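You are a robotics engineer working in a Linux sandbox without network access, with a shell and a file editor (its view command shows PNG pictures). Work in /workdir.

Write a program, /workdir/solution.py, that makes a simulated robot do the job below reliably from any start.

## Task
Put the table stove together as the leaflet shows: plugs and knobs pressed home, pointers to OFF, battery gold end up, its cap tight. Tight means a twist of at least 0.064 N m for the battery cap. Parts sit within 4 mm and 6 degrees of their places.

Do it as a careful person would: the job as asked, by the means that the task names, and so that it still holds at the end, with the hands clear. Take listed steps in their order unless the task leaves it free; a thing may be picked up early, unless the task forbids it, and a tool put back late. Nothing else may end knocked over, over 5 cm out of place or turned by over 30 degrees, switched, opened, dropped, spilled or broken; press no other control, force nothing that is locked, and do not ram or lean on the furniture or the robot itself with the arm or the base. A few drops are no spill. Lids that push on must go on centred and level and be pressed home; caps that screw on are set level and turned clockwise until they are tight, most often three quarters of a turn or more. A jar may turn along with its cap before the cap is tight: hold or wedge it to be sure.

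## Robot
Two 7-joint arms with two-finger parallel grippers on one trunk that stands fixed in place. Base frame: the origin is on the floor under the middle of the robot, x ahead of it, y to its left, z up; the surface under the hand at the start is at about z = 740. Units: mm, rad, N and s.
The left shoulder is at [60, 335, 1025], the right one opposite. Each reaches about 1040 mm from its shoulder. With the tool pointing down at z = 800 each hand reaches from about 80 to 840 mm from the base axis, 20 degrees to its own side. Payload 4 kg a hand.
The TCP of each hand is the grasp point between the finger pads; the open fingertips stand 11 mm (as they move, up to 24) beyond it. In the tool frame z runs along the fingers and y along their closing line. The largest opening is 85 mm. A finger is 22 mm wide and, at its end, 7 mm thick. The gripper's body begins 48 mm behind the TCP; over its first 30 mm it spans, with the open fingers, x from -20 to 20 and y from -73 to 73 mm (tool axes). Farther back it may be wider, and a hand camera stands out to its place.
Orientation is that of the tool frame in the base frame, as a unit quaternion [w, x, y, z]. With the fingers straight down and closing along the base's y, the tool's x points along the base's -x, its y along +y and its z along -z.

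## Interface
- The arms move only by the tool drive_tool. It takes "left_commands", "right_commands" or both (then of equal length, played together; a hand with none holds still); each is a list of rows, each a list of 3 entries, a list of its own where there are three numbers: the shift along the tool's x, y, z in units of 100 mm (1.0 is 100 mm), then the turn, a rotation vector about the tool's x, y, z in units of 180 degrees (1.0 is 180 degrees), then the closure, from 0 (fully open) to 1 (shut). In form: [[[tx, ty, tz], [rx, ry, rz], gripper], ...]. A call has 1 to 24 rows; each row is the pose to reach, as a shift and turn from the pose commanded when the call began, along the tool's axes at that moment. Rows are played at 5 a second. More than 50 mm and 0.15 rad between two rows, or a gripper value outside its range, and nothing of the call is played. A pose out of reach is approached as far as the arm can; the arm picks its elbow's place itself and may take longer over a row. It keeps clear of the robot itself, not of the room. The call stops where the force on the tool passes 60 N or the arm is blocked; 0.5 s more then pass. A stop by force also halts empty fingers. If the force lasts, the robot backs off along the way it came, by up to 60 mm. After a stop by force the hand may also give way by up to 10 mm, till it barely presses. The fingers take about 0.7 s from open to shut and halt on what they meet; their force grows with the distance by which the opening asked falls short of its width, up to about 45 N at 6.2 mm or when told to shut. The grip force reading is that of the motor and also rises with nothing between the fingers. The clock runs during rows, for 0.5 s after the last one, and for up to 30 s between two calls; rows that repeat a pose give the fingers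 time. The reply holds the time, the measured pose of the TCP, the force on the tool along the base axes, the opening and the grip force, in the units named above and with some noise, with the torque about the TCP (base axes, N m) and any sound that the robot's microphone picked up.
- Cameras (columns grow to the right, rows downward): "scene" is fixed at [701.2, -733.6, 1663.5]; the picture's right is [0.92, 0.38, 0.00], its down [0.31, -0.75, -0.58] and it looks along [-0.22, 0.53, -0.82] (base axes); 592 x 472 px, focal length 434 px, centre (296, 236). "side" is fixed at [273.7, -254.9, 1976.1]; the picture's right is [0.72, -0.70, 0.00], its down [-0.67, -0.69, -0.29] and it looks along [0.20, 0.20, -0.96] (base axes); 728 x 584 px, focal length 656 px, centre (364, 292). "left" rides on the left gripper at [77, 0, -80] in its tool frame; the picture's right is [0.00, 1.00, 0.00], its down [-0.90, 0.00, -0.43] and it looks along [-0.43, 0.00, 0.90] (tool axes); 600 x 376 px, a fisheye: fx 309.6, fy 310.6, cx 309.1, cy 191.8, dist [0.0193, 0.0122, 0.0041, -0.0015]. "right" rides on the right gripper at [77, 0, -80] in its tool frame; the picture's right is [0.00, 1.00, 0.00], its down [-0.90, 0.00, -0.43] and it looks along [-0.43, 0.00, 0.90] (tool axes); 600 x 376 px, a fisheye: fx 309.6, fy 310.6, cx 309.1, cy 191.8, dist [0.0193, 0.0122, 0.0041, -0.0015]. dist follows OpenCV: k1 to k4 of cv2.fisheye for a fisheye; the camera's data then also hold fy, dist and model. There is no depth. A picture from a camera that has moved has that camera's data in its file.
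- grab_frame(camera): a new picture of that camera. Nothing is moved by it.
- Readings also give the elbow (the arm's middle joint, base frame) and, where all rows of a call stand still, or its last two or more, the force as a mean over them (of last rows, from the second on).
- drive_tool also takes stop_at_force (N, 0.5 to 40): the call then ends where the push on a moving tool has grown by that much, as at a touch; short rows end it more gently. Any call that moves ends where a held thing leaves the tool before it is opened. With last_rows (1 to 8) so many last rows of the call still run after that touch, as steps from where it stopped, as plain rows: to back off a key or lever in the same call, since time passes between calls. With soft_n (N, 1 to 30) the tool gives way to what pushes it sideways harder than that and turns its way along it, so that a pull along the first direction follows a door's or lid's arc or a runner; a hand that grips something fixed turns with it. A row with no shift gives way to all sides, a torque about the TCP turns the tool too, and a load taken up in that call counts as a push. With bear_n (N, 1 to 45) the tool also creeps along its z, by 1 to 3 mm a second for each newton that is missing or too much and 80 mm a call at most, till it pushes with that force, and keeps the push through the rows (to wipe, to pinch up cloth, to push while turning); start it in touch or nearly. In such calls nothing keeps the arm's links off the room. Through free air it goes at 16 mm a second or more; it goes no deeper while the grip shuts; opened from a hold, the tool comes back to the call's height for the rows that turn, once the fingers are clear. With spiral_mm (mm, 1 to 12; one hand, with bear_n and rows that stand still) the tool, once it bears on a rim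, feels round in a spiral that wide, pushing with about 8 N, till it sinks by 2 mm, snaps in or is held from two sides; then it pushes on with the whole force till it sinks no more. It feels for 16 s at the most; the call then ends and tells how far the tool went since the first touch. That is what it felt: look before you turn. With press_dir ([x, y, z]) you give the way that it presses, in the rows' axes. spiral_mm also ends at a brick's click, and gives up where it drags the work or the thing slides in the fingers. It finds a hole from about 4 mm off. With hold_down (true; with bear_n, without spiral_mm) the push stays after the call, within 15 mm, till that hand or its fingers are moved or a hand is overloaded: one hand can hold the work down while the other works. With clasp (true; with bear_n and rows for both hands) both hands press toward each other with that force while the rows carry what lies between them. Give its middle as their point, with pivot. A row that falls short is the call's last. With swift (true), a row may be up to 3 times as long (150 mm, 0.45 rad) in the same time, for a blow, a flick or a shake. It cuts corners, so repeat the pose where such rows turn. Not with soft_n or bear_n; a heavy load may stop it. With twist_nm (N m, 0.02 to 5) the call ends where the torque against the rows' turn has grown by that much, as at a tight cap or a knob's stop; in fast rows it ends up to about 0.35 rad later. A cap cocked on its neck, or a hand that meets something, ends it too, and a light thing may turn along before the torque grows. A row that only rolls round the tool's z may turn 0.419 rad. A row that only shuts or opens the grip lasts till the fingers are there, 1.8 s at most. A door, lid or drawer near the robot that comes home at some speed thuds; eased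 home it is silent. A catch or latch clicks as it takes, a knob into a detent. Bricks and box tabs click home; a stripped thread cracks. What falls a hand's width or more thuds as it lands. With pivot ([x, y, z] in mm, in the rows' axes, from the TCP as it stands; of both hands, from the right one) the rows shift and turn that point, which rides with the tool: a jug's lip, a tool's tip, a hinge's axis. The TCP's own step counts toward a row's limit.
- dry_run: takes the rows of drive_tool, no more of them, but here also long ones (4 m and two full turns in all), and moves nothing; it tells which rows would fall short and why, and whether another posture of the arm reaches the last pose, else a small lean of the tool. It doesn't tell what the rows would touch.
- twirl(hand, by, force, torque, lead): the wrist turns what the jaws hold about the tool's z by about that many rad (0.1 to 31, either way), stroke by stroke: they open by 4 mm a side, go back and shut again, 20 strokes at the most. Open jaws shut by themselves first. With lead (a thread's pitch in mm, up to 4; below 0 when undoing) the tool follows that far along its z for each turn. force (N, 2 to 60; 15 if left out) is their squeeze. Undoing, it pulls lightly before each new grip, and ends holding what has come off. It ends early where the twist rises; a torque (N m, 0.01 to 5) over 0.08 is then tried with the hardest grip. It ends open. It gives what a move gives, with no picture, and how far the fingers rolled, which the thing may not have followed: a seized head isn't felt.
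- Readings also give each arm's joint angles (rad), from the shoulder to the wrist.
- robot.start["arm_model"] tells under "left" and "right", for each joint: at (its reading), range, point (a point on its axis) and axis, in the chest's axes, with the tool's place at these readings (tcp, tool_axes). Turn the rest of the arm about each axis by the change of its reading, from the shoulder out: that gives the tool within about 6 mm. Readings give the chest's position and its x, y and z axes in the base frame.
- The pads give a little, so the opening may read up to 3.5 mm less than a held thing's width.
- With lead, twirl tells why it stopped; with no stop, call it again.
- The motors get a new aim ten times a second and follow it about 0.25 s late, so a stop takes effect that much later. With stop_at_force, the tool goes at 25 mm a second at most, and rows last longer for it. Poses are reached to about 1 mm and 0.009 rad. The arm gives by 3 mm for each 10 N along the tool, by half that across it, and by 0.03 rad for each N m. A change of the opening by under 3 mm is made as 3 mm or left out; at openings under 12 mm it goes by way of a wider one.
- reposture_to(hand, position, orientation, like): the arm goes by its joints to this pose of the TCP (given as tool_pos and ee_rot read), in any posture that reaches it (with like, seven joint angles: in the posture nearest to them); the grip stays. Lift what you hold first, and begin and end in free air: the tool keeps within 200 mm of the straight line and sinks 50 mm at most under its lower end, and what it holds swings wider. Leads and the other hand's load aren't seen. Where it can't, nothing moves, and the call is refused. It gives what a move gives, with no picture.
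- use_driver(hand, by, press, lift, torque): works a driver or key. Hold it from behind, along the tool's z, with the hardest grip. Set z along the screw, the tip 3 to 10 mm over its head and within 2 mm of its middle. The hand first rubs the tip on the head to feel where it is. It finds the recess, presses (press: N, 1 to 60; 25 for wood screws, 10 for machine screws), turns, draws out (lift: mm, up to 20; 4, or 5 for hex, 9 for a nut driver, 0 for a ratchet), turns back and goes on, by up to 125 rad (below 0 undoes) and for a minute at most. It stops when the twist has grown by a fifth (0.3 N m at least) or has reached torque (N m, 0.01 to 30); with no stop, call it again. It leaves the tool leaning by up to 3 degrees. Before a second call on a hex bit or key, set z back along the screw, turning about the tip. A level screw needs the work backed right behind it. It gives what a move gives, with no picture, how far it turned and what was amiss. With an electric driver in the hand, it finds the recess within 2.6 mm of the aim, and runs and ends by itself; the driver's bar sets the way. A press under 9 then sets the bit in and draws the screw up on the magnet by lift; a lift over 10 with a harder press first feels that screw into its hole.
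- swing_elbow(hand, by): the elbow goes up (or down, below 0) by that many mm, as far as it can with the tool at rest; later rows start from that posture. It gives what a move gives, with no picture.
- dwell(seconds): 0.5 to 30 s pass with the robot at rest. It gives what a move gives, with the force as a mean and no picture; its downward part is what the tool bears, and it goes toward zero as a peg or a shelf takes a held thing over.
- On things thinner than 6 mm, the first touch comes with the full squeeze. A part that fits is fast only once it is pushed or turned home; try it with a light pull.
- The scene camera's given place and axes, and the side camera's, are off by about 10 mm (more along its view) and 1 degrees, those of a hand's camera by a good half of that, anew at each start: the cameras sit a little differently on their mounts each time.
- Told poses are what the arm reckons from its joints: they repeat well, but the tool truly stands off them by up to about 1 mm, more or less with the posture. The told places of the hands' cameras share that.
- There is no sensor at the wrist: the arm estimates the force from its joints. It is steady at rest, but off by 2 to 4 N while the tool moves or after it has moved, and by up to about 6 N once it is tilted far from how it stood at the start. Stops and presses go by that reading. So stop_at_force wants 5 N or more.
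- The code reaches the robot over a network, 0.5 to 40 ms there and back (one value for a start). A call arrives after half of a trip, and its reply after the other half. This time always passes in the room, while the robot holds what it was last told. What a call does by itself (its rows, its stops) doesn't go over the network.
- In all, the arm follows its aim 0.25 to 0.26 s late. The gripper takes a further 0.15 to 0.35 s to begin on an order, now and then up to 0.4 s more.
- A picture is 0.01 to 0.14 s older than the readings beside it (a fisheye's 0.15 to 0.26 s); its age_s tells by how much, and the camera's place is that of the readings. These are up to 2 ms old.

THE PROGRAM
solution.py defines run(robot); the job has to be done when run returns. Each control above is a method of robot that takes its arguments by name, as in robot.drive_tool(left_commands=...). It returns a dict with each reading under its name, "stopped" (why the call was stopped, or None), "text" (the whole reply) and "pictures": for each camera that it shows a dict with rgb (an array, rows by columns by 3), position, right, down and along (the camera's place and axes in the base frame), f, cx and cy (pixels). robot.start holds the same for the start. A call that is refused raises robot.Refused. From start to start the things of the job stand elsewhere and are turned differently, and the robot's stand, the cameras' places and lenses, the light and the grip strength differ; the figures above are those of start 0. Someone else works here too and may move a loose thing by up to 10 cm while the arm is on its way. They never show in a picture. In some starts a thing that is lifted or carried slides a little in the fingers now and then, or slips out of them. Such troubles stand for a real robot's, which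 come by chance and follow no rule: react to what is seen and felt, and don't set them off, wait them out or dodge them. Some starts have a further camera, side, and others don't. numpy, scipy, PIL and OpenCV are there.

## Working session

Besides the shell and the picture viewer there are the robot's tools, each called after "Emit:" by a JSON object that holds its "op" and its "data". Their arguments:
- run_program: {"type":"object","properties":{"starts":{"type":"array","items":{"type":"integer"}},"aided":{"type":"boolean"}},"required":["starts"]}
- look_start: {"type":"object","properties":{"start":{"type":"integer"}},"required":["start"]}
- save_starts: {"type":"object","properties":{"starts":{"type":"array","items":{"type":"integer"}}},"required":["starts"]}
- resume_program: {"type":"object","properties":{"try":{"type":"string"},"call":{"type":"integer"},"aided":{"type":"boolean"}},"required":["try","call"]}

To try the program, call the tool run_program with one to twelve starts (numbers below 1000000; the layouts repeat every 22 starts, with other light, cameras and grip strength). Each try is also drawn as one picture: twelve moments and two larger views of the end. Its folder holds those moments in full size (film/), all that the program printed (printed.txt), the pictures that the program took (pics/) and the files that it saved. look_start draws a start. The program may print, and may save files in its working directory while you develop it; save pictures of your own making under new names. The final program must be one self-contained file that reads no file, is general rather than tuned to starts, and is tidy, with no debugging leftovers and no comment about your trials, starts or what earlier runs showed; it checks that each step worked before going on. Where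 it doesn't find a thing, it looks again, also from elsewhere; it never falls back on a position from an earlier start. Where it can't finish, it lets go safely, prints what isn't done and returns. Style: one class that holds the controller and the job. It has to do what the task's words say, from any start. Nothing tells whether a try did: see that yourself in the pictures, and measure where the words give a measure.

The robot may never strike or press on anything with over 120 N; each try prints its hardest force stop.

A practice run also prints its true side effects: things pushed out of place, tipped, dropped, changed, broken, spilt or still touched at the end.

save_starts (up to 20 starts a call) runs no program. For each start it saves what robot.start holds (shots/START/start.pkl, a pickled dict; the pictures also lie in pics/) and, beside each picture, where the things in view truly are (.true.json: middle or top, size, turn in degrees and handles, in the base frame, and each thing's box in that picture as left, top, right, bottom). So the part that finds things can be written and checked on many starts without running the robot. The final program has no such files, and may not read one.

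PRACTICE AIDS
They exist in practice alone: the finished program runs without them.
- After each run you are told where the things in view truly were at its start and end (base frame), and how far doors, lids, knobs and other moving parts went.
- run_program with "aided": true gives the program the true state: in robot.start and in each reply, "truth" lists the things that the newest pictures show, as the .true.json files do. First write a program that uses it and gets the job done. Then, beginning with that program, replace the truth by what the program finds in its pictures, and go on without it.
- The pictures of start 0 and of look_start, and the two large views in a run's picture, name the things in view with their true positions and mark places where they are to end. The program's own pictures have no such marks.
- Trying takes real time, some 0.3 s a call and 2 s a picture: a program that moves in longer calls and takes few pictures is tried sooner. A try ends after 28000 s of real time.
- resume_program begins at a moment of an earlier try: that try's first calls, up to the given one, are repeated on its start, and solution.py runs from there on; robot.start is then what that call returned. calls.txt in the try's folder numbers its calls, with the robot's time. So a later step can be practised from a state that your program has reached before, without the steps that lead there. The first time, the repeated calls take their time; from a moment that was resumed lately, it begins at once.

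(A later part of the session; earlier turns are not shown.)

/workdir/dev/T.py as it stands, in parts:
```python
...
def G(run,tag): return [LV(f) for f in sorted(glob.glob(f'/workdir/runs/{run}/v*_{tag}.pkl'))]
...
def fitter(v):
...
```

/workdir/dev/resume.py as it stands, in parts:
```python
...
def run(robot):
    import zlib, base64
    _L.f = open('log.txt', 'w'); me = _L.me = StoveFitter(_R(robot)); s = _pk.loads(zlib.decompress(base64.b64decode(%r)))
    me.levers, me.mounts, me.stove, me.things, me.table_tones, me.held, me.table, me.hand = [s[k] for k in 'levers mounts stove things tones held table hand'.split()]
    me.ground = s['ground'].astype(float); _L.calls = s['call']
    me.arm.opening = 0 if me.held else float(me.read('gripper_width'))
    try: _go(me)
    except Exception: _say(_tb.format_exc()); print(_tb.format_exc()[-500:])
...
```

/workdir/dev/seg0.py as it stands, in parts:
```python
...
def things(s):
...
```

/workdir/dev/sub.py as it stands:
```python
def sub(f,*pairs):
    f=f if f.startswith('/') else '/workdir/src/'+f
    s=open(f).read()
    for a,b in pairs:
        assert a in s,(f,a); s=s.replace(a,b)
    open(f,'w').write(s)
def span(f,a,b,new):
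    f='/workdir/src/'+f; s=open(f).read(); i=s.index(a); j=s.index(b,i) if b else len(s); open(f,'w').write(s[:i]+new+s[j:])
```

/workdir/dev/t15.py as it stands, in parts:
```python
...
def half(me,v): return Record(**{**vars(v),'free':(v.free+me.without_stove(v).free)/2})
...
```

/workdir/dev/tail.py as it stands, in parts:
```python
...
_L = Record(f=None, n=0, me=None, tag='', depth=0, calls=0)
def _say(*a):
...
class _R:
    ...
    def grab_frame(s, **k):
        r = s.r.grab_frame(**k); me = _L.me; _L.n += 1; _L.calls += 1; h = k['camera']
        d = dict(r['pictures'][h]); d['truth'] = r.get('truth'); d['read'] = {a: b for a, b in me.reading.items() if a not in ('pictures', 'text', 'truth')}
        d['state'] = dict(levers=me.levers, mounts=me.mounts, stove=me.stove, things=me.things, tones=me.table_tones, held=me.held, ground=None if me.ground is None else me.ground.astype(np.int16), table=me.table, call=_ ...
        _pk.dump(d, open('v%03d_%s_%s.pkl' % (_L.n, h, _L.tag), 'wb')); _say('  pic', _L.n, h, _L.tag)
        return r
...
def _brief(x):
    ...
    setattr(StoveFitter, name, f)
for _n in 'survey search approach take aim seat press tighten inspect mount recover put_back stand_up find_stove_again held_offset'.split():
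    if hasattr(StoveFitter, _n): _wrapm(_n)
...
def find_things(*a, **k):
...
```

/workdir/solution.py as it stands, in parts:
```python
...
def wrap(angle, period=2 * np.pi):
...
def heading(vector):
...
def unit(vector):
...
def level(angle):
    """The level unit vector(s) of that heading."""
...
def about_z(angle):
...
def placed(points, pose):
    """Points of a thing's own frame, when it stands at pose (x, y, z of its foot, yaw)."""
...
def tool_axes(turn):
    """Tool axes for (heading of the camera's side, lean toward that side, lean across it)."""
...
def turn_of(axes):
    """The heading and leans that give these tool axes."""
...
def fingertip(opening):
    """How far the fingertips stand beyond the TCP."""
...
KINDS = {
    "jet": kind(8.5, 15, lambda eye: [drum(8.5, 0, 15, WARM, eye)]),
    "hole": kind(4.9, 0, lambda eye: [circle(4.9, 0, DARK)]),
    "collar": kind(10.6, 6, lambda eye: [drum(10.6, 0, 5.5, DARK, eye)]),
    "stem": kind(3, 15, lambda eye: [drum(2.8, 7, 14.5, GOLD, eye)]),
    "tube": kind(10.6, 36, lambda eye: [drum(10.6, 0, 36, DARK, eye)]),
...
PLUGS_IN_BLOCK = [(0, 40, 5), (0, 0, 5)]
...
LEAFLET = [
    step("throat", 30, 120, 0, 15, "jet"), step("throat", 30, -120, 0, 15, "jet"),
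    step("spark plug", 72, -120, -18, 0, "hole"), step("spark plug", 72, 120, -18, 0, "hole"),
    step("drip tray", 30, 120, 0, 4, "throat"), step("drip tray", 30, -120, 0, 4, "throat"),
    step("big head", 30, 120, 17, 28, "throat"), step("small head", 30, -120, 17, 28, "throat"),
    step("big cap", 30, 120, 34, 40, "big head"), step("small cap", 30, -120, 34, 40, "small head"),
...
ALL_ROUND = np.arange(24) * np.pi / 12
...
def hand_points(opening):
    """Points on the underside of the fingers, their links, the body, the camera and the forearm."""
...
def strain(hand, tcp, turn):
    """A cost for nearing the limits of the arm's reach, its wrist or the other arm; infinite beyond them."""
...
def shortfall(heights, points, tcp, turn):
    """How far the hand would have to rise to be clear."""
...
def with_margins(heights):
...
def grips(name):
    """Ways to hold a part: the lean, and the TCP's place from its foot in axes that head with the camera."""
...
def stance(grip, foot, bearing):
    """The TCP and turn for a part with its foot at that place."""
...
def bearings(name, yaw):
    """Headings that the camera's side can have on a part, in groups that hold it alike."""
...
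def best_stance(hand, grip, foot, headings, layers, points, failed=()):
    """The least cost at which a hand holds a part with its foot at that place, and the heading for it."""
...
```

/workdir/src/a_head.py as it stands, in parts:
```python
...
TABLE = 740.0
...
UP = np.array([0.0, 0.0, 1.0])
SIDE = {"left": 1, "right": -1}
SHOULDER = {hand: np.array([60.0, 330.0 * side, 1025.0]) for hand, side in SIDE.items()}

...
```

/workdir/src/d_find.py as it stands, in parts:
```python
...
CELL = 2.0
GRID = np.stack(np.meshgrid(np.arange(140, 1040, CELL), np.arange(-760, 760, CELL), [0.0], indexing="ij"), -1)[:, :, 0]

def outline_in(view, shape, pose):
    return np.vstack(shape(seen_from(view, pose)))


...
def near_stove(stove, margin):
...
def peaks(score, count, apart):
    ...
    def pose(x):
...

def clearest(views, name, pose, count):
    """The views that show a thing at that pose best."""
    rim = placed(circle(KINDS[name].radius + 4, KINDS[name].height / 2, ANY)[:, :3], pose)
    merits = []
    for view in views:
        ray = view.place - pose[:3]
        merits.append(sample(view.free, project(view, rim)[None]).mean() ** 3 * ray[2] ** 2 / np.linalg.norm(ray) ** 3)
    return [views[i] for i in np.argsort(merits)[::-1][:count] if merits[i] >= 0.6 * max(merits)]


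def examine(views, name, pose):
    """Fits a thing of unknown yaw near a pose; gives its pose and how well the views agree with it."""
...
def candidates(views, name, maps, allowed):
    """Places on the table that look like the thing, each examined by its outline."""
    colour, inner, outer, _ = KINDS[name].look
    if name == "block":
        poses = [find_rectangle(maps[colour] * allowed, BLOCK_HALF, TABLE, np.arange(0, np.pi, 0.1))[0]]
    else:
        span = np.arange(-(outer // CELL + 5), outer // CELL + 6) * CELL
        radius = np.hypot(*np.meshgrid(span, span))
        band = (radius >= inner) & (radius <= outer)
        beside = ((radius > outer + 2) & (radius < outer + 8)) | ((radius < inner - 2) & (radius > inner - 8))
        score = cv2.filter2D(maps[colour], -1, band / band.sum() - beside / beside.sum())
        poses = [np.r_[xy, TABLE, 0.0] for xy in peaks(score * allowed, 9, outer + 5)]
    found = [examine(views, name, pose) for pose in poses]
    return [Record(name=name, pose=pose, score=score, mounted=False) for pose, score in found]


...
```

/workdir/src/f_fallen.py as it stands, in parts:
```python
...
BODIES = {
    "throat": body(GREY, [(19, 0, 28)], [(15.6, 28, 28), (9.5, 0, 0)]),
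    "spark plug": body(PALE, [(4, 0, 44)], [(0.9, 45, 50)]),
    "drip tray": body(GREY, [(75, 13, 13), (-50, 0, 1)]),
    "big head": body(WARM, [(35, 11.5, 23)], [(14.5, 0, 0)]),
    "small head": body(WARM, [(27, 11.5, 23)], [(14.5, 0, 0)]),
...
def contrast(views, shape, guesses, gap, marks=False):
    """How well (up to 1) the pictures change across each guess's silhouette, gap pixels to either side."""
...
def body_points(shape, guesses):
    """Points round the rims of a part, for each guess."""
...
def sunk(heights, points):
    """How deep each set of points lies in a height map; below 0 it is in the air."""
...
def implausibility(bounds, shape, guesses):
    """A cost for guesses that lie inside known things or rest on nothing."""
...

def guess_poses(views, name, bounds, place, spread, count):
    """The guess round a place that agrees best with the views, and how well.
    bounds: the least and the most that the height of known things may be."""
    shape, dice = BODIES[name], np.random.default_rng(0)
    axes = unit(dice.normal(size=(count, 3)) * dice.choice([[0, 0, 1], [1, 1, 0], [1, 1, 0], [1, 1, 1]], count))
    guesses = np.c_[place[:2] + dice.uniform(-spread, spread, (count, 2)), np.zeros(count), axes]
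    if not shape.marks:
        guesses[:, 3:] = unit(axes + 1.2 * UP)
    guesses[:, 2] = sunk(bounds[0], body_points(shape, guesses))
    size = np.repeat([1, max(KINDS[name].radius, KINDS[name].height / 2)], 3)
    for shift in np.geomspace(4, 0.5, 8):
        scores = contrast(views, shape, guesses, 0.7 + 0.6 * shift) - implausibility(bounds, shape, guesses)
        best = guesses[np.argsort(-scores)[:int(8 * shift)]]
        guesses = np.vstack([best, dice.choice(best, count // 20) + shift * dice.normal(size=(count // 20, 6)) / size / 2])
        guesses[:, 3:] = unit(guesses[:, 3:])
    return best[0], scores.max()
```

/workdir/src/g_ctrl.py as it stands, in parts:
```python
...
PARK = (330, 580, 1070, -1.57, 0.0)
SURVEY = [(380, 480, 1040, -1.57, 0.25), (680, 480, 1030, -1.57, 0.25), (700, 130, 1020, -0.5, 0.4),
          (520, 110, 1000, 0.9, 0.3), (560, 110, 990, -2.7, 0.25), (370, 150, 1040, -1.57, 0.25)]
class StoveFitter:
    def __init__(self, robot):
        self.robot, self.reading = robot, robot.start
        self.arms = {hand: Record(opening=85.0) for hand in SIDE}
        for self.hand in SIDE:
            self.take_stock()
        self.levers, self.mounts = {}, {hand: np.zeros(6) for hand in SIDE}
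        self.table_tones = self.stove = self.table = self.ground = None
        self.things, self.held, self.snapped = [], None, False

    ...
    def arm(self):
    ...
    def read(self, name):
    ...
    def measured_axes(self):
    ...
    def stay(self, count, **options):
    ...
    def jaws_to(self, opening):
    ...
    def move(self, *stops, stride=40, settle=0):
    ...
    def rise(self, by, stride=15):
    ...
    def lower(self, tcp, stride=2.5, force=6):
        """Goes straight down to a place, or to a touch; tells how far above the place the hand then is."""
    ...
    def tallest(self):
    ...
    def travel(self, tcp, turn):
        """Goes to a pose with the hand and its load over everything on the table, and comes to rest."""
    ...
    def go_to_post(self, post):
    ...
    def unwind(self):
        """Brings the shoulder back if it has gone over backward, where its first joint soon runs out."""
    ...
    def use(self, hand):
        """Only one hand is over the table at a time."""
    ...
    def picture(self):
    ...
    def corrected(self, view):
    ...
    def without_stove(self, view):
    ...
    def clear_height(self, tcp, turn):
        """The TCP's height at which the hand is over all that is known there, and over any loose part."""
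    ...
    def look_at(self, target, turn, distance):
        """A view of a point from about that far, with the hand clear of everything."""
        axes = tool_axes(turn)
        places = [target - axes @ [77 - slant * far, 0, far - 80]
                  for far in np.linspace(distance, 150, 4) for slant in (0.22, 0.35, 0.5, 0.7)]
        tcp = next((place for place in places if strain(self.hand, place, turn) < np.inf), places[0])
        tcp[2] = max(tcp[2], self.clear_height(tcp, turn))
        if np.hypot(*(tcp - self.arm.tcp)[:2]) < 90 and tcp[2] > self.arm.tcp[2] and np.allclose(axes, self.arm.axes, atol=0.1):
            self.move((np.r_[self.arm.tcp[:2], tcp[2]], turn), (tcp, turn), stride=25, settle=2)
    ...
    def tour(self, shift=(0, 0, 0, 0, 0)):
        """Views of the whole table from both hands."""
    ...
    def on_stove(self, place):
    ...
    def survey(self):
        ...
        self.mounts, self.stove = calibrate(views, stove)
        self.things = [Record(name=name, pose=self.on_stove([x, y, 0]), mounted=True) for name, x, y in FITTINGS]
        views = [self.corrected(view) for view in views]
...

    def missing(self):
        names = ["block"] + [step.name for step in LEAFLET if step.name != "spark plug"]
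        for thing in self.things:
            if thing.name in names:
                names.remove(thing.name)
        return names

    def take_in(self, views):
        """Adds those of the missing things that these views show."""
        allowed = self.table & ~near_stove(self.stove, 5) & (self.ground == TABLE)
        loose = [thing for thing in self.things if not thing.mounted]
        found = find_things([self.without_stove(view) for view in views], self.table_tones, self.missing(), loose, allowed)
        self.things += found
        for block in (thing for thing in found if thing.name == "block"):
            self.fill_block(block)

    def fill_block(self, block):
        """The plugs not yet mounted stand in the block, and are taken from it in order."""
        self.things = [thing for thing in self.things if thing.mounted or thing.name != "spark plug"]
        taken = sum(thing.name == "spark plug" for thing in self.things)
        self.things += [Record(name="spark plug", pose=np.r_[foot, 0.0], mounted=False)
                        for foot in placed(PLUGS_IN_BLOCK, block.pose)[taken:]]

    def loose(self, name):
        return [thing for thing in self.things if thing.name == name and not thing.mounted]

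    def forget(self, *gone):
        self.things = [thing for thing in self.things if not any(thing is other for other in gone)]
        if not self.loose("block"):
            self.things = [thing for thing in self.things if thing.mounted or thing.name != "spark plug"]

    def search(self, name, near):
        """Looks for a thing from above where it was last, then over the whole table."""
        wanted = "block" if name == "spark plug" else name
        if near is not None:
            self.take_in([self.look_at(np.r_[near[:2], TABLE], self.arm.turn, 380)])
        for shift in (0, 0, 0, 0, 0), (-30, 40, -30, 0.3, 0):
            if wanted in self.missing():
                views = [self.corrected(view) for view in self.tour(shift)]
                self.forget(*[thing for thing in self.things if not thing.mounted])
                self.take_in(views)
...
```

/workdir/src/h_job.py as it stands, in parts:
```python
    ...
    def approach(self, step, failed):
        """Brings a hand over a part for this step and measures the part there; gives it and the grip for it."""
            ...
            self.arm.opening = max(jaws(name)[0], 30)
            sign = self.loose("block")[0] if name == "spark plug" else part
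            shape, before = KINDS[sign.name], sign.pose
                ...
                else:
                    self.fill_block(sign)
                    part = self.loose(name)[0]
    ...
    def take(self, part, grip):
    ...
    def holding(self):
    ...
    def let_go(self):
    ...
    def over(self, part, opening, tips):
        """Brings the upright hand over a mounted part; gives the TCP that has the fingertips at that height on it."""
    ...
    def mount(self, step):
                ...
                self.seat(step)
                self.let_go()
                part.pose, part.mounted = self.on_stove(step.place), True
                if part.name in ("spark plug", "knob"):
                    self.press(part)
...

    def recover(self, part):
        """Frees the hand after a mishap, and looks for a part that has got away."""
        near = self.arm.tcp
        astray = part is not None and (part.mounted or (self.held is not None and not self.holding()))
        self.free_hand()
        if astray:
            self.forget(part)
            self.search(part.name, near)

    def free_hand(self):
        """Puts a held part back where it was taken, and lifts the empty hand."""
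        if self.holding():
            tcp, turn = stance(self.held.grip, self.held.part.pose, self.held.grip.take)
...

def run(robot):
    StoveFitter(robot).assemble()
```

View /workdir/tmp/a.png

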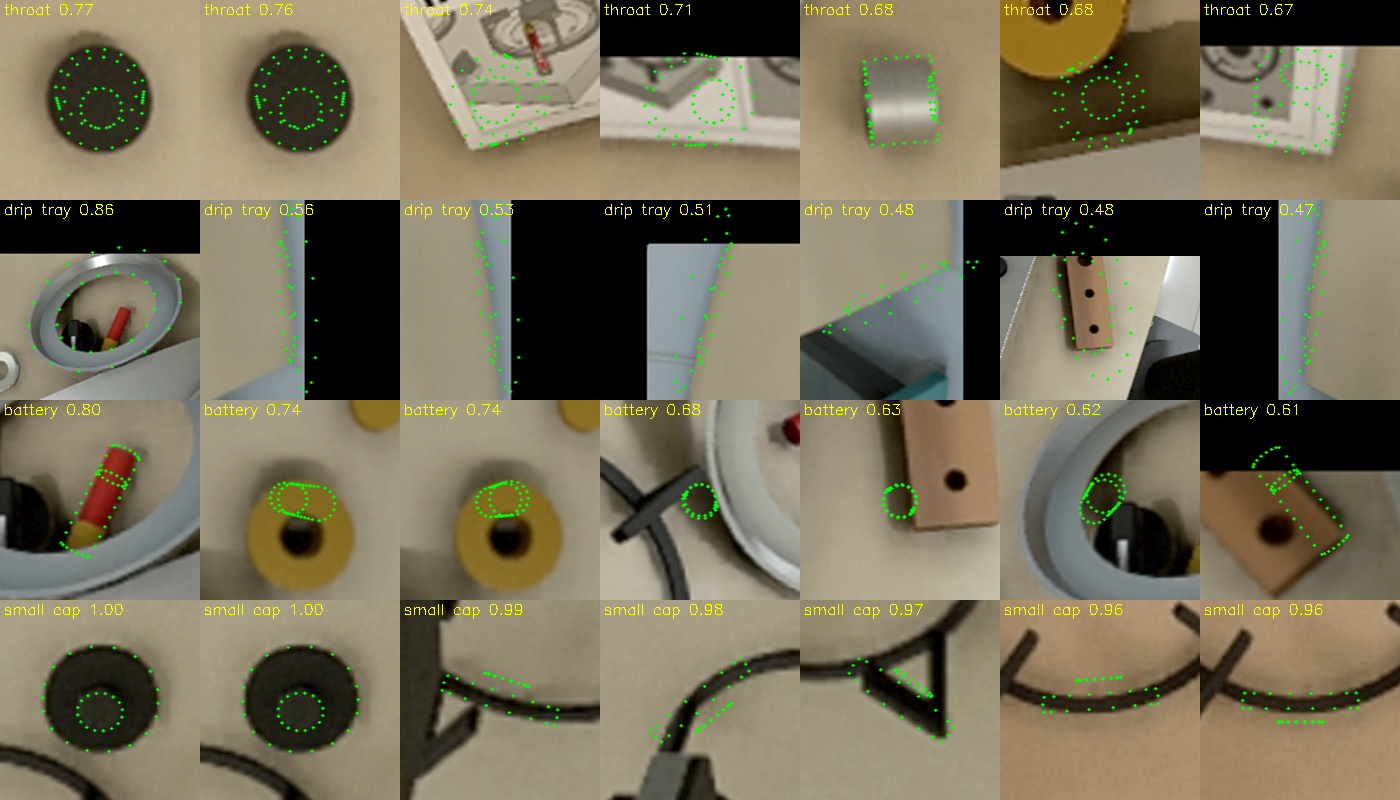

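```bash
cd /workdir/src && cat >> f_fallen.py <<'E'


def likely_places(views, name, bounds, table, near):
    """Places where a fallen part may be, the likeliest first; near is where it was last, if that is known."""
    found = []
    for tile in GRID[25::50, 25::50][table[25::50, 25::50]]:
        guess, score = guess_pose(clearest(views, name, np.r_[tile[:2], TABLE, 0], 3, 0.15), name, bounds, tile, 52, 8000)
        doubt = 0 if near is None else min(np.hypot(*(guess[:2] - near[:2])) / 1500, 0.25)
        if score > 0.35:
            found.append((doubt - score, guess[:3]))
    places = []
    for _, place in sorted(found, key=lambda entry: entry[0]):
        if all(np.hypot(*(place - other)[:2]) > 25 for other in places):
            places.append(place)
    return places


def right_way_round(views, shape, bounds, guess):
    """The guess or its reverse, whichever the part's marks bear out better."""
    merits, scatter = [], np.random.default_rng(0).normal(size=(1500, 6)) * np.repeat([0.8, 0.025], 3)
    both = guess, guess * np.repeat([1, -1], 3)
    for option in both:
        seen = [contrast([view], shape, option + scatter, 1) + 0.5 * contrast([view], shape, option + scatter, 1.3, True)
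                for view in views]
        merits.append(np.max(seen, 1).mean() - implausibility(bounds, shape, option[None])[0] / 2)
    return both[np.argmax(merits)]


def make_out(views, name, bounds, place):
    """How a fallen part lies near that place: its foot and axes, and how well the views agree."""
    shape = BODIES[name]
    guess, score = guess_pose(views, name, bounds, place, 25, 24000)
    if shape.marks:
        guess = right_way_round(views, shape, bounds, guess)
    elif guess[5] < 0:
        guess[3:] *= -1
    if not 0.08 < abs(guess[5]) < 0.99:                 # flat on an end, or on its side
        guess[3:] = unit(guess[3:] * (UP if abs(guess[5]) > 0.5 else 1 - UP))
    depth = sunk(bounds[0], body_points(shape, guess[None]))[0]
    foot = guess[:3] - shape.middle * guess[3:] + depth * UP * (abs(depth) < 4)
    axes = Rotation.from_euler("ZY", [heading(guess[3:]), np.arccos(guess[5])]).as_matrix()
    if KINDS[name].period and guess[5] > 0.5:
        own_views = [Record(**{**vars(view), "place": (view.place - foot) @ axes, "axes": view.axes @ axes})
                     for view in views]
        axes = axes @ about_z(examine(own_views, name, np.zeros(4))[0][3])
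    return Record(name=name, foot=foot, axes=axes, score=score)


def round_grip(name, height, pitch):
    """A grip across a part's first cylinder, at that height on it."""
    width = 2 * BODIES[name].cylinders[0][0]
    return Record(lean=(pitch, 0), width=width,
                  offset=height * UP + (10 - fingertip(width)) * tool_axes((0, pitch, 0))[:, 2])


def rescue_grips(name):
    """Grips on a fallen part, each with the grip as it is when the part is set down, and whether it is handed over.
    A grip that neither stands it up nor suits a handover still brings it to where there is more room."""
    if KINDS[name].hole:
        yield from ((Record(**vars(grip), width=KINDS[name].width), grip, False) for grip in grips(name))
        return
    for height in (11, 17, 33) if KINDS[name].height > 40 else [BODIES[name].middle]:
        for pitch in wrap(ALL_ROUND):
            grip, handed = round_grip(name, height, pitch), abs(pitch) > 1.5 and height < 20
            grip.cost = abs(pitch) if -0.6 < pitch < 0.8 else 3 if handed else 8
            yield grip, round_grip(name, 8, wrap(pitch - 0.1, np.pi / 2) + 0.1), handed


def plan_rescue(part, heights):
    """The hand and pose that take a fallen part with the most room, and the way out from there."""
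    layers, best = with_margins(heights), Record(cost=np.inf)
    for grip, down, handed in rescue_grips(part.name):
        points = hand_points(min(grip.width + 12, 85))
        for bearing in bearings(part.name, 0)[0] if KINDS[part.name].hole else ALL_ROUND:
            tcp, turn = stance(grip, np.zeros(3), bearing)
            tcp, turn = part.foot + part.axes @ tcp, turn_of(part.axes @ tool_axes(turn))
            closing, lean = part.axes @ level(bearing + np.pi / 2), np.hypot(*turn[1:])
            if lean > 0.85:
                continue
            lacks = np.maximum([shortfall(layer, points, tcp, turn) for layer in layers], 0)
            away = unit(UP - closing[2] * closing)
            for hand in SIDE:
                cost = grip.cost + 3 * lean + lacks @ [0.3, 0.04, 0.02] + 10 * (lacks[0] > 12) + strain(hand, tcp, turn)
                if cost < best.cost:
                    best = Record(cost=cost, hand=hand, tcp=tcp + min(lacks[0], 12) * away, turn=turn, away=away,
                                  grip=grip, down=down, handed=handed)
    return best


def meeting(giver, pitch):
    """The turns at which two hands meet with crossed jaws, the second along the axis of the part that the
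    first holds at that pitch."""
    ahead, inward = level(0.0), level(-SIDE[giver] * np.pi / 2)
    both, camera = (-UP, ahead) if pitch > 0 else (ahead, UP)
    c, s = np.cos(pitch / 2), abs(np.sin(pitch / 2))
    hands = (np.sign(pitch) * (c * inward - s * both), c * both + s * inward), (camera, c * both - s * inward)
    return [turn_of(np.c_[x, np.cross(z, x), z]) for x, z in hands]


def free_spot(hand, name, heights, table):
    """The place on the table with the most room for a part, in easy reach of a hand."""
    room = CELL * cv2.distanceTransform((table & (heights == TABLE)).astype(np.uint8), cv2.DIST_L2, 5)
    reach = np.linalg.norm((GRID - SHOULDER[hand])[..., :2], axis=-1)
    handy = (np.abs(reach - 490) < 160) & (GRID[..., 0] > 300) & (SIDE[hand] * GRID[..., 1] > -100)
    merit = (np.minimum(room, KINDS[name].radius + 70) - 0.02 * np.abs(reach - 490)) * handy
    return np.r_[peaks(merit, 1, 0)[0], TABLE]
E
cat > i_rescue.py <<'E'
E
rm i_rescue.py; mv h_job.py i_job.py; cat > h_rescue.py <<'E'

    # ------------------------------------------------------------ getting a fallen part back

    def look_round(self, target, far):
        """Views of a place from three sides, as far as these can be reached."""
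        def posts(turn):
            return target - (far * np.array([[-0.1, 0.55, 1], [-0.75, 0, 1], [-0.1, -0.55, 1]]) + CAMERA) @ tool_axes(turn).T

        def cost(hand, turn):
            return sum(min(strain(hand, tcp, turn), 9) for tcp in posts(turn)) + 4 * abs(turn[1] - 0.2) + (hand != self.hand)

        hand, turn = min(((hand, np.array([bearing, lean, 0])) for hand in SIDE for bearing in ALL_ROUND
                          for lean in (-0.2, 0, 0.2, 0.45, 0.7)), key=lambda option: cost(*option))
        self.use(hand)
        self.arm.opening, views = 85, []
        for tcp in posts(turn):
            tcp[2] = max(tcp[2], self.clear_height(tcp, turn))
            if strain(hand, tcp, turn) < np.inf:
                self.travel(tcp, turn)
                views.append(self.stove_halved(self.corrected(self.picture())))
        return views

    def stove_halved(self, view):
        """The view with the stove marked as hiding only what lies lower than its top."""
        return Record(**{**vars(view), "free": (view.free + self.without_stove(view).free) / 2})

    def bounds(self):
        heights = self.heights()
        return cv2.erode(heights, np.ones((7, 7))), heights

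    def look_closely(self, name, place):
        """How a part lies at that place, or None if it is not there."""
        views = self.look_round(place, max(140, 2.6 * KINDS[name].radius))
        part = make_out(views, name, self.bounds(), place) if len(views) > 1 else None
        known = [thing.pose[:3] for thing in self.things if thing.name == name]
        return part if part and part.score > 0.5 and all(np.linalg.norm(part.foot - foot) > 12 for foot in known) else None

    def rescue(self, name, views, near):
        """Looks for a part that may lie any way up, and stands it up if it has to."""
        places = likely_places([self.stove_halved(view) for view in views], name, self.bounds(), self.table, near)
        part = next(filter(None, (self.look_closely(name, place) for place in places[:5])), None)
        for _ in range(4):
            if part and part.axes[2, 2] < 0.99:
                part = self.look_closely(name, self.stand_up(part))
        if part and part.axes[2, 2] >= 0.99:
            self.things.append(thing_at(name, np.r_[part.foot, heading(part.axes[:, 0])]))

    def stand_up(self, part):
        """Takes a fallen part and sets it down on a free spot, right side up if it can; gives that spot."""
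        plan = plan_rescue(part, self.heights())
        if plan.cost == np.inf:
            raise RuntimeError(f"the fallen {part.name} is out of reach")
        self.use(plan.hand)
        self.arm.opening, above = min(plan.grip.width + 12, 85), plan.tcp + 25 * plan.away
        self.travel(np.r_[above[:2], max(above[2] + 30, self.clear_height(above, plan.turn))], plan.turn)
        if max(self.lower(above, stride=5, force=8), 0) > 3 or self.lower(plan.tcp - UP, stride=4, force=8) > 5:
            raise RuntimeError(f"the fingers did not get down to the fallen {part.name}")
        if abs(self.jaws_to(0) - plan.grip.width) > 3:
            raise RuntimeError(f"the jaws missed the fallen {part.name}")
        self.move((above, plan.turn), stride=8)
        self.rise(self.tallest() - TABLE)
        if plan.handed and self.hand_over(part.name, plan.grip):
            return self.set_down(part.name, round_grip(part.name, 8, 0))
        return self.set_down(part.name, plan.down)

    def hand_over(self, name, grip):
        """The other hand takes the held part by its top; tells whether it did."""
        def way_in(tcp, turn):
            return [(tcp + [0, 190 * SIDE[self.hand], 0], turn * [1, 0, 0]), (tcp - 70 * tool_axes(turn)[:, 2], turn)]

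        giver, taken = self.hand, False
        taker = next(hand for hand in SIDE if hand != giver)
        giving, taking = meeting(giver, grip.lean[0])
        self.move(*way_in(MEETING, giving), (MEETING, giving), settle=3)
        axes = self.measured_axes() @ tool_axes((0, *grip.lean)).T
        if axes[:, 2] @ tool_axes(taking)[:, 2] > -0.99:
            return False
        tcp = self.read("tool_pos") + axes @ ((BODIES[name].cylinders[0][2] - 12 + fingertip(grip.width)) * UP - grip.offset)
        try:
            self.hand = taker
            self.unwind()
            self.arm.opening = min(grip.width + 16, 85)
            self.move(*way_in(tcp, taking), settle=3)
            if np.allclose(self.arm.axes, tool_axes(taking), atol=0.1):
                self.lower(tcp, stride=5, force=10)
                taken = abs(self.jaws_to(0) - grip.width) < 3
        finally:
            self.hand = giver if taken else taker
            self.jaws_to(min(grip.width + 16, 85))
            self.move(*way_in(self.arm.tcp, self.arm.turn)[::-1], stride=25)
            self.go_to_post(PARK)
            self.hand = taker if taken else giver
        return taken

    def set_down(self, name, grip):
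        heights, opening = self.heights(), min(self.read("gripper_width") + 12, 85)
        spot = free_spot(self.hand, name, heights, self.table)
        _, bearing = best_stance(self.hand, grip, spot, ALL_ROUND, with_margins(heights), hand_points(opening))
        tcp, turn = stance(grip, spot, bearing)
        self.move((np.r_[tcp[:2], self.arm.tcp[2]], turn), (tcp + 60 * UP, turn))
        self.lower(tcp - 3 * UP, force=5)
        self.rise(max(self.read("force")[2] - 3, 0) / 2)
        self.jaws_to(opening)
        self.rise(60, stride=10)
        return spot
E
cd ../dev && python - <<'E'
from sub import *
sub('f_fallen.py',('def guess_poses','def guess_pose'))
sub('a_head.py',('SHOULDER = {','CAMERA = np.array([77.0, 0.0, -80.0])  # in the tool\'s frame\nSHOULDER = {'))
sub('d_find.py',('def clearest(views, name, pose, count):','def clearest(views, name, pose, count, share=0.6):'),('>= 0.6 * max(merits)','>= share * max(merits)'),
 ('def outline_in(','''def thing_at(name, pose, mounted=False, slot=None, score=1.0):
    """slot: for a plug, its place in the block."""
    return Record(name=name, pose=pose, mounted=mounted, slot=slot, score=score)


def outline_in('''),
 ('Record(name=name, pose=pose, score=score, mounted=False)','thing_at(name, pose, score=score)'))
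sub('g_ctrl.py',('SURVEY = [','MEETING = np.array([540.0, 0.0, 990.0])\nSURVEY = ['),
 ('self.things, self.held, self.snapped = [], None, False','self.things, self.slots, self.held, self.snapped = [], PLUGS_IN_BLOCK, None, False'),
 ('Record(name=name, pose=self.on_stove([x, y, 0]), mounted=True)','thing_at(name, self.on_stove([x, y, 0]), mounted=True)'),
 ('axes @ [77 - slant * far, 0, far - 80]','axes @ (CAMERA + [-slant * far, 0, far])'))
span('g_ctrl.py','    def missing(self)',None,'''    def missing(self):
        names = ["block"] + [step.name for step in LEAFLET]
        for thing in self.things:
            if thing.name in names:
                names.remove(thing.name)
        return names

    def take_in(self, views):
        """Adds those of the missing things that these views show standing on the table."""
        allowed = self.table & ~near_stove(self.stove, 5) & (self.ground == TABLE)
        loose = [thing for thing in self.things if not thing.mounted]
        names = [name for name in self.missing() if KINDS[name].look]
        self.things += find_things([self.without_stove(view) for view in views], self.table_tones, names, loose, allowed)
        self.fill_block()

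    def fill_block(self):
        """Places the plugs that are still in the block by the block's pose."""
        self.things = [thing for thing in self.things if not thing.slot]
        self.things += [thing_at("spark plug", np.r_[placed(slot, block.pose), 0.0], slot=slot)
                        for block in self.loose("block") for slot in self.slots]

    def out_of_block(self, part):
        self.slots, part.slot = [slot for slot in self.slots if slot != part.slot], None

    def loose(self, name):
        return [thing for thing in self.things if thing.name == name and not thing.mounted]

    def forget(self, *gone):
        self.things = [thing for thing in self.things if not any(thing is other for other in gone)]
        self.fill_block()

    def search(self, name, near):
        """Looks for a thing from above where it was last, then over the whole table."""
        wanted = "block" if name == "spark plug" and self.slots else name
        if near is not None:
            self.take_in([self.look_at(np.r_[near[:2], TABLE], self.arm.turn, 380)])
        for shift in (0, 0, 0, 0, 0), (-30, 40, -30, 0.3, 0):
            if wanted in self.missing():
                views = [self.corrected(view) for view in self.tour(shift)]
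                self.forget(*[thing for thing in self.things if thing.pose[2] == TABLE and KINDS[thing.name].look])
                self.take_in(views)
                if wanted == name and name in self.missing():
                    self.rescue(name, views, near)
            if self.loose(name):
                return
        raise LookupError(f"no {name} was found")
''')
sub('i_job.py',('sign = self.loose("block")[0] if name == "spark plug" else part','sign = self.loose("block")[0] if part.slot else part'),
 ('self.fill_block(sign)','self.fill_block()'),
 ('''                self.let_go()
                part.pose,''','''                self.let_go()
                self.out_of_block(part)
                part.pose,'''))
span('i_job.py','    def recover(','    def free_hand','''    def recover(self, part):
        """Frees the hand after a mishap, and finds out afresh where and how the part lies."""
        dropped = self.held is not None and not self.holding()
        near = self.arm.tcp if dropped or part is None else part.pose
        self.free_hand()
        if dropped:
            self.out_of_block(part)
        self.forget(part)
        if part is not None and not part.slot and part.name in self.missing():
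            self.rescue(part.name, [self.corrected(view) for view in self.tour()], near)

''')
sub('/workdir/dev/tail.py',("recover put_back stand_up","recover rescue look_closely hand_over set_down stand_up"),("things=me.things,","things=me.things, slots=me.slots,"),
('def run(robot):','''def _wrapf(name):
    g = globals()[name]
    def f(*a, **k):
        _L.depth += 1
        try: r = g(*a, **k)
        finally: _L.depth -= 1
        _say('  =', name, _brief(r[:5] if isinstance(r, list) else r).replace('\\n', '')); return r
    globals()[name] = f
for _n in 'likely_places make_out plan_rescue'.split(): _wrapf(_n)
def run(robot):'''))
sub('/workdir/dev/resume.py',("me.ground = s","me.slots = s['slots']; me.ground = s"))
E
cat > x_drop.py <<'E'


def _truth(me, robot, name, near):
    T = robot.grab_frame(camera=me.hand).get('truth') or []; key = name.split()[-1]
    T = sorted([t for t in T if t['name'].endswith(key) and abs(max(t['size']) - max(2 * KINDS[name].radius, KINDS[name].height)) < 1.5], key=lambda t: np.hypot(*(t['centre'] - near)[:2]))
    return [(t['centre'], t['tilt'], t['yaw']) for t in T[:2]]
def run(robot):
    _L.f = open('log.txt', 'w'); me = _L.me = StoveFitter(_R(robot)); rng = np.random.default_rng(int(abs(robot.start['left_tool_pos'][0]) * 10) + SEED)
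    me.survey()
    for k in list(rng.permutation(DROPS))[:NDROP]:
        step = LEAFLET[k]; name = step.name
        try:
            part, grip = me.approach(step, []); me.take(part, grip)
            me.rise(75, stride=40)
            goal = me.arm.tcp + (me.on_stove(step.place)[:3] - me.arm.tcp) * [1, 1, 0] * rng.choice(SHARES)
            turn = me.arm.turn + [0, rng.choice([.3, .5, .7]), 0]
            me.move((goal, turn if strain(me.hand, goal, turn) < 9 else me.arm.turn))
            me.arm.opening = 85; me.stay(4)
        except Exception as e:
            _say('skip', name, repr(e)[:100])
            if me.held is None: continue
        _say('DROP', name); out = []
        for k in range(3):
            try:
                me.recover(part); break
            except (RuntimeError, robot.Refused) as e: out.append(str(e)[:60])
            except Exception: _say(_tb.format_exc()); print(_tb.format_exc()[-400:]); return
        ok = name not in me.missing()
        _say('RESULT', name, ok, out, me.things[-1].pose if ok else '', _truth(me, robot, name, me.arm.tcp))
E
cat > mkdrop.sh <<'E'
#!/bin/bash
# mkdrop.sh "DROPS" NDROP SEED SHARES
cd /workdir; dev/mk.sh; echo "DROPS,NDROP,SEED,SHARES=[$1],$2,$3,[${4:-0,0,.2,.5}]" >> solution.py; cat dev/x_drop.py >> solution.py; python -c "import solution"
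E
chmod +x mkdrop.sh; sed -i 's/guess_poses/guess_pose/' t15.py
cat > t16.py <<'E'
from t15 import *
for run,name in ('022_start46','throat'),('022_start51','drip tray'),('022_start51','battery'),('022_start45','small cap'):
    V=G(run,'search-*')[-12:]; me=fitter(V[-1]); me.ground=me.ground.astype(float); me.table=V[-1].state['table']; V=[half(me,v) for v in V]
    me.things=[t for t in me.things if t.name!=name or t.mounted]
    t0=time.time(); P=likely_places(V,name,me.bounds(),me.table,None); print(name,P[:3],time.time()-t0)
    p=make_out(clearest(V,name,np.r_[P[0],0],3,.15),name,me.bounds(),P[0]); print(p.foot,p.axes[:,2],p.score,time.time()-t0)
    r=plan_rescue(p,me.heights()); print(r,time.time()-t0,free_spot(r.hand,name,me.heights(),me.table))
for p in 1.57,2.5,3.14,-3.14,-2.6,-1.57: print(p,meeting('left',p),meeting('right',p))
E
python t16.py
```

```text
throat [array([ 770.48, -255.97,  775.64]), array([ 835.51, -176.68,  758.04]), array([875.2 ,  12.47, 784.49])] 25.082658052444458
[ 763.01 -263.8   758.08] [-0.13  0.28  0.95] 0.5695844662685549 25.980642557144165
namespace(cost=np.float64(0.9834808039387888), hand='right', tcp=array([ 759.17, -259.66,  784.03]), turn=array([ 1.52, -0.01, -0.15]), away=array([-0.15,  0.01,  0.99]), grip=namespace(lean=(np.float64(0.2617993877991496), 0), width=38, offset=array([-3.31,  0.  , 26.35]), cost=np.float64(0.2617993877991496)), down=namespace(lean=(np.float64(0.2617993877991496), 0), width=38, offset=array([-3.31,  0.  , 20.35])), handed=np.False_) 26.180349588394165 [ 518. -504.  740.]
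drip tray [array([490.5 , 297.82, 779.12]), array([1031.41, -596.44,  797.09]), array([1046.94, -543.  ,  783.23])] 37.59150195121765
[489.95 290.92 769.95] [-0.    0.45  0.9 ] 0.9270568004129192 38.78796410560608
namespace(cost=np.float64(0.3415438001323976), hand='left', tcp=array([490.27, 232.46, 830.36]), turn=array([ 0.01,  0.  , -0.11]), away=array([-0.  ,  0.45,  0.9 ]), grip=namespace(lean=(0, 0.35), offset=array([  0.  , -79.24,  28.08]), cost=0, width=4.4), down=namespace(lean=(0, 0.35), offset=array([  0.  , -79.24,  28.08]), cost=0), handed=False) 39.09367346763611 [424. 560. 740.]
battery [array([492.96, 273.49, 747.83]), array([ 735.05, -239.7 ,  763.53]), array([359.64,  69.04, 754.84])] 37.52204895019531
[484.61 260.06 777.95] [ 0.47  0.57 -0.67] 0.8278637462993463 39.00582003593445
namespace(cost=np.float64(6.511116878114489), hand='left', tcp=array([489.35, 265.77, 792.38]), turn=array([ 0.88,  0.05, -0.  ]), away=array([-0.,  0.,  1.]), grip=namespace(lean=(np.float64(2.356194490192345), 0), width=14, offset=array([-10.04,   0.  ,   0.96]), cost=3), down=namespace(lean=(np.float64(0.7853981633974482), 0), width=14, offset=array([-10.04,   0.  ,  18.04])), handed=True) 39.44677710533142 [452. 624. 740.]
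small cap [array([ 740.52, -307.79,  744.32]), array([ 727.22, -489.47,  762.77]), array([ 663.91, -390.42,  766.37])] 24.248530864715576
[ 740.65 -307.94  753.  ] [-0.  0. -1.] 0.9992416201011993 25.205097913742065
namespace(cost=np.float64(5.1105241372776495), hand='right', tcp=array([ 740.65, -307.94,  758.06]), turn=array([ 1.31, -0.  ,  0.  ]), away=array([ 0., -0.,  1.]), grip=namespace(lean=(np.float64(-3.141592653589793), 0), width=52, offset=array([ 0.  ,  0.  , -1.05]), cost=3), down=namespace(lean=(np.float64(-8.326672684688674e-17), 0), width=52, offset=array([ 0. ,  0. , 18.7])), handed=np.True_) 25.40072464942932 [ 550. -330.  740.]
1.57 [array([-1.57,  0.79, -0.  ]), array([ 0.  , -0.  ,  0.79])] [array([1.57, 0.79, 0.  ]), array([ 0.  , -0.  , -0.79])]
2.5 [array([-1.57,  1.25, -0.  ]), array([ 0.  , -0.  ,  1.25])] [array([ 1.57,  1.25, -0.  ]), array([ 0.  , -0.  , -1.25])]
3.14 [array([-1.57,  1.57, -0.  ]), array([ 0.  , -0.  ,  1.57])] [array([ 1.57,  1.57, -0.  ]), array([ 0.  , -0.  , -1.57])]
-3.14 [array([ 0.  ,  0.  , -1.57]), array([ 1.57,  1.57, -0.  ])] [array([-0.  , -0.  ,  1.57]), array([-1.57,  1.57,  0.  ])]
-2.6 [array([ 0.27, -0.  , -1.57]), array([1.3 , 1.57, 0.  ])] [array([-0.27, -0.  ,  1.57]), array([-1.3 ,  1.57,  0.  ])]
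-1.57 [array([ 0.79,  0.  , -1.57]), array([ 0.79,  1.57, -0.  ])] [array([-0.79,  0.  ,  1.57]), array([-0.79,  1.57,  0.  ])]
```

```bash
cd /workdir && dev/mkdrop.sh "0,1,2,3,4,6,7,8,9,10,12,15,17,18" 6 1
```

```text
1643 solution.py
```

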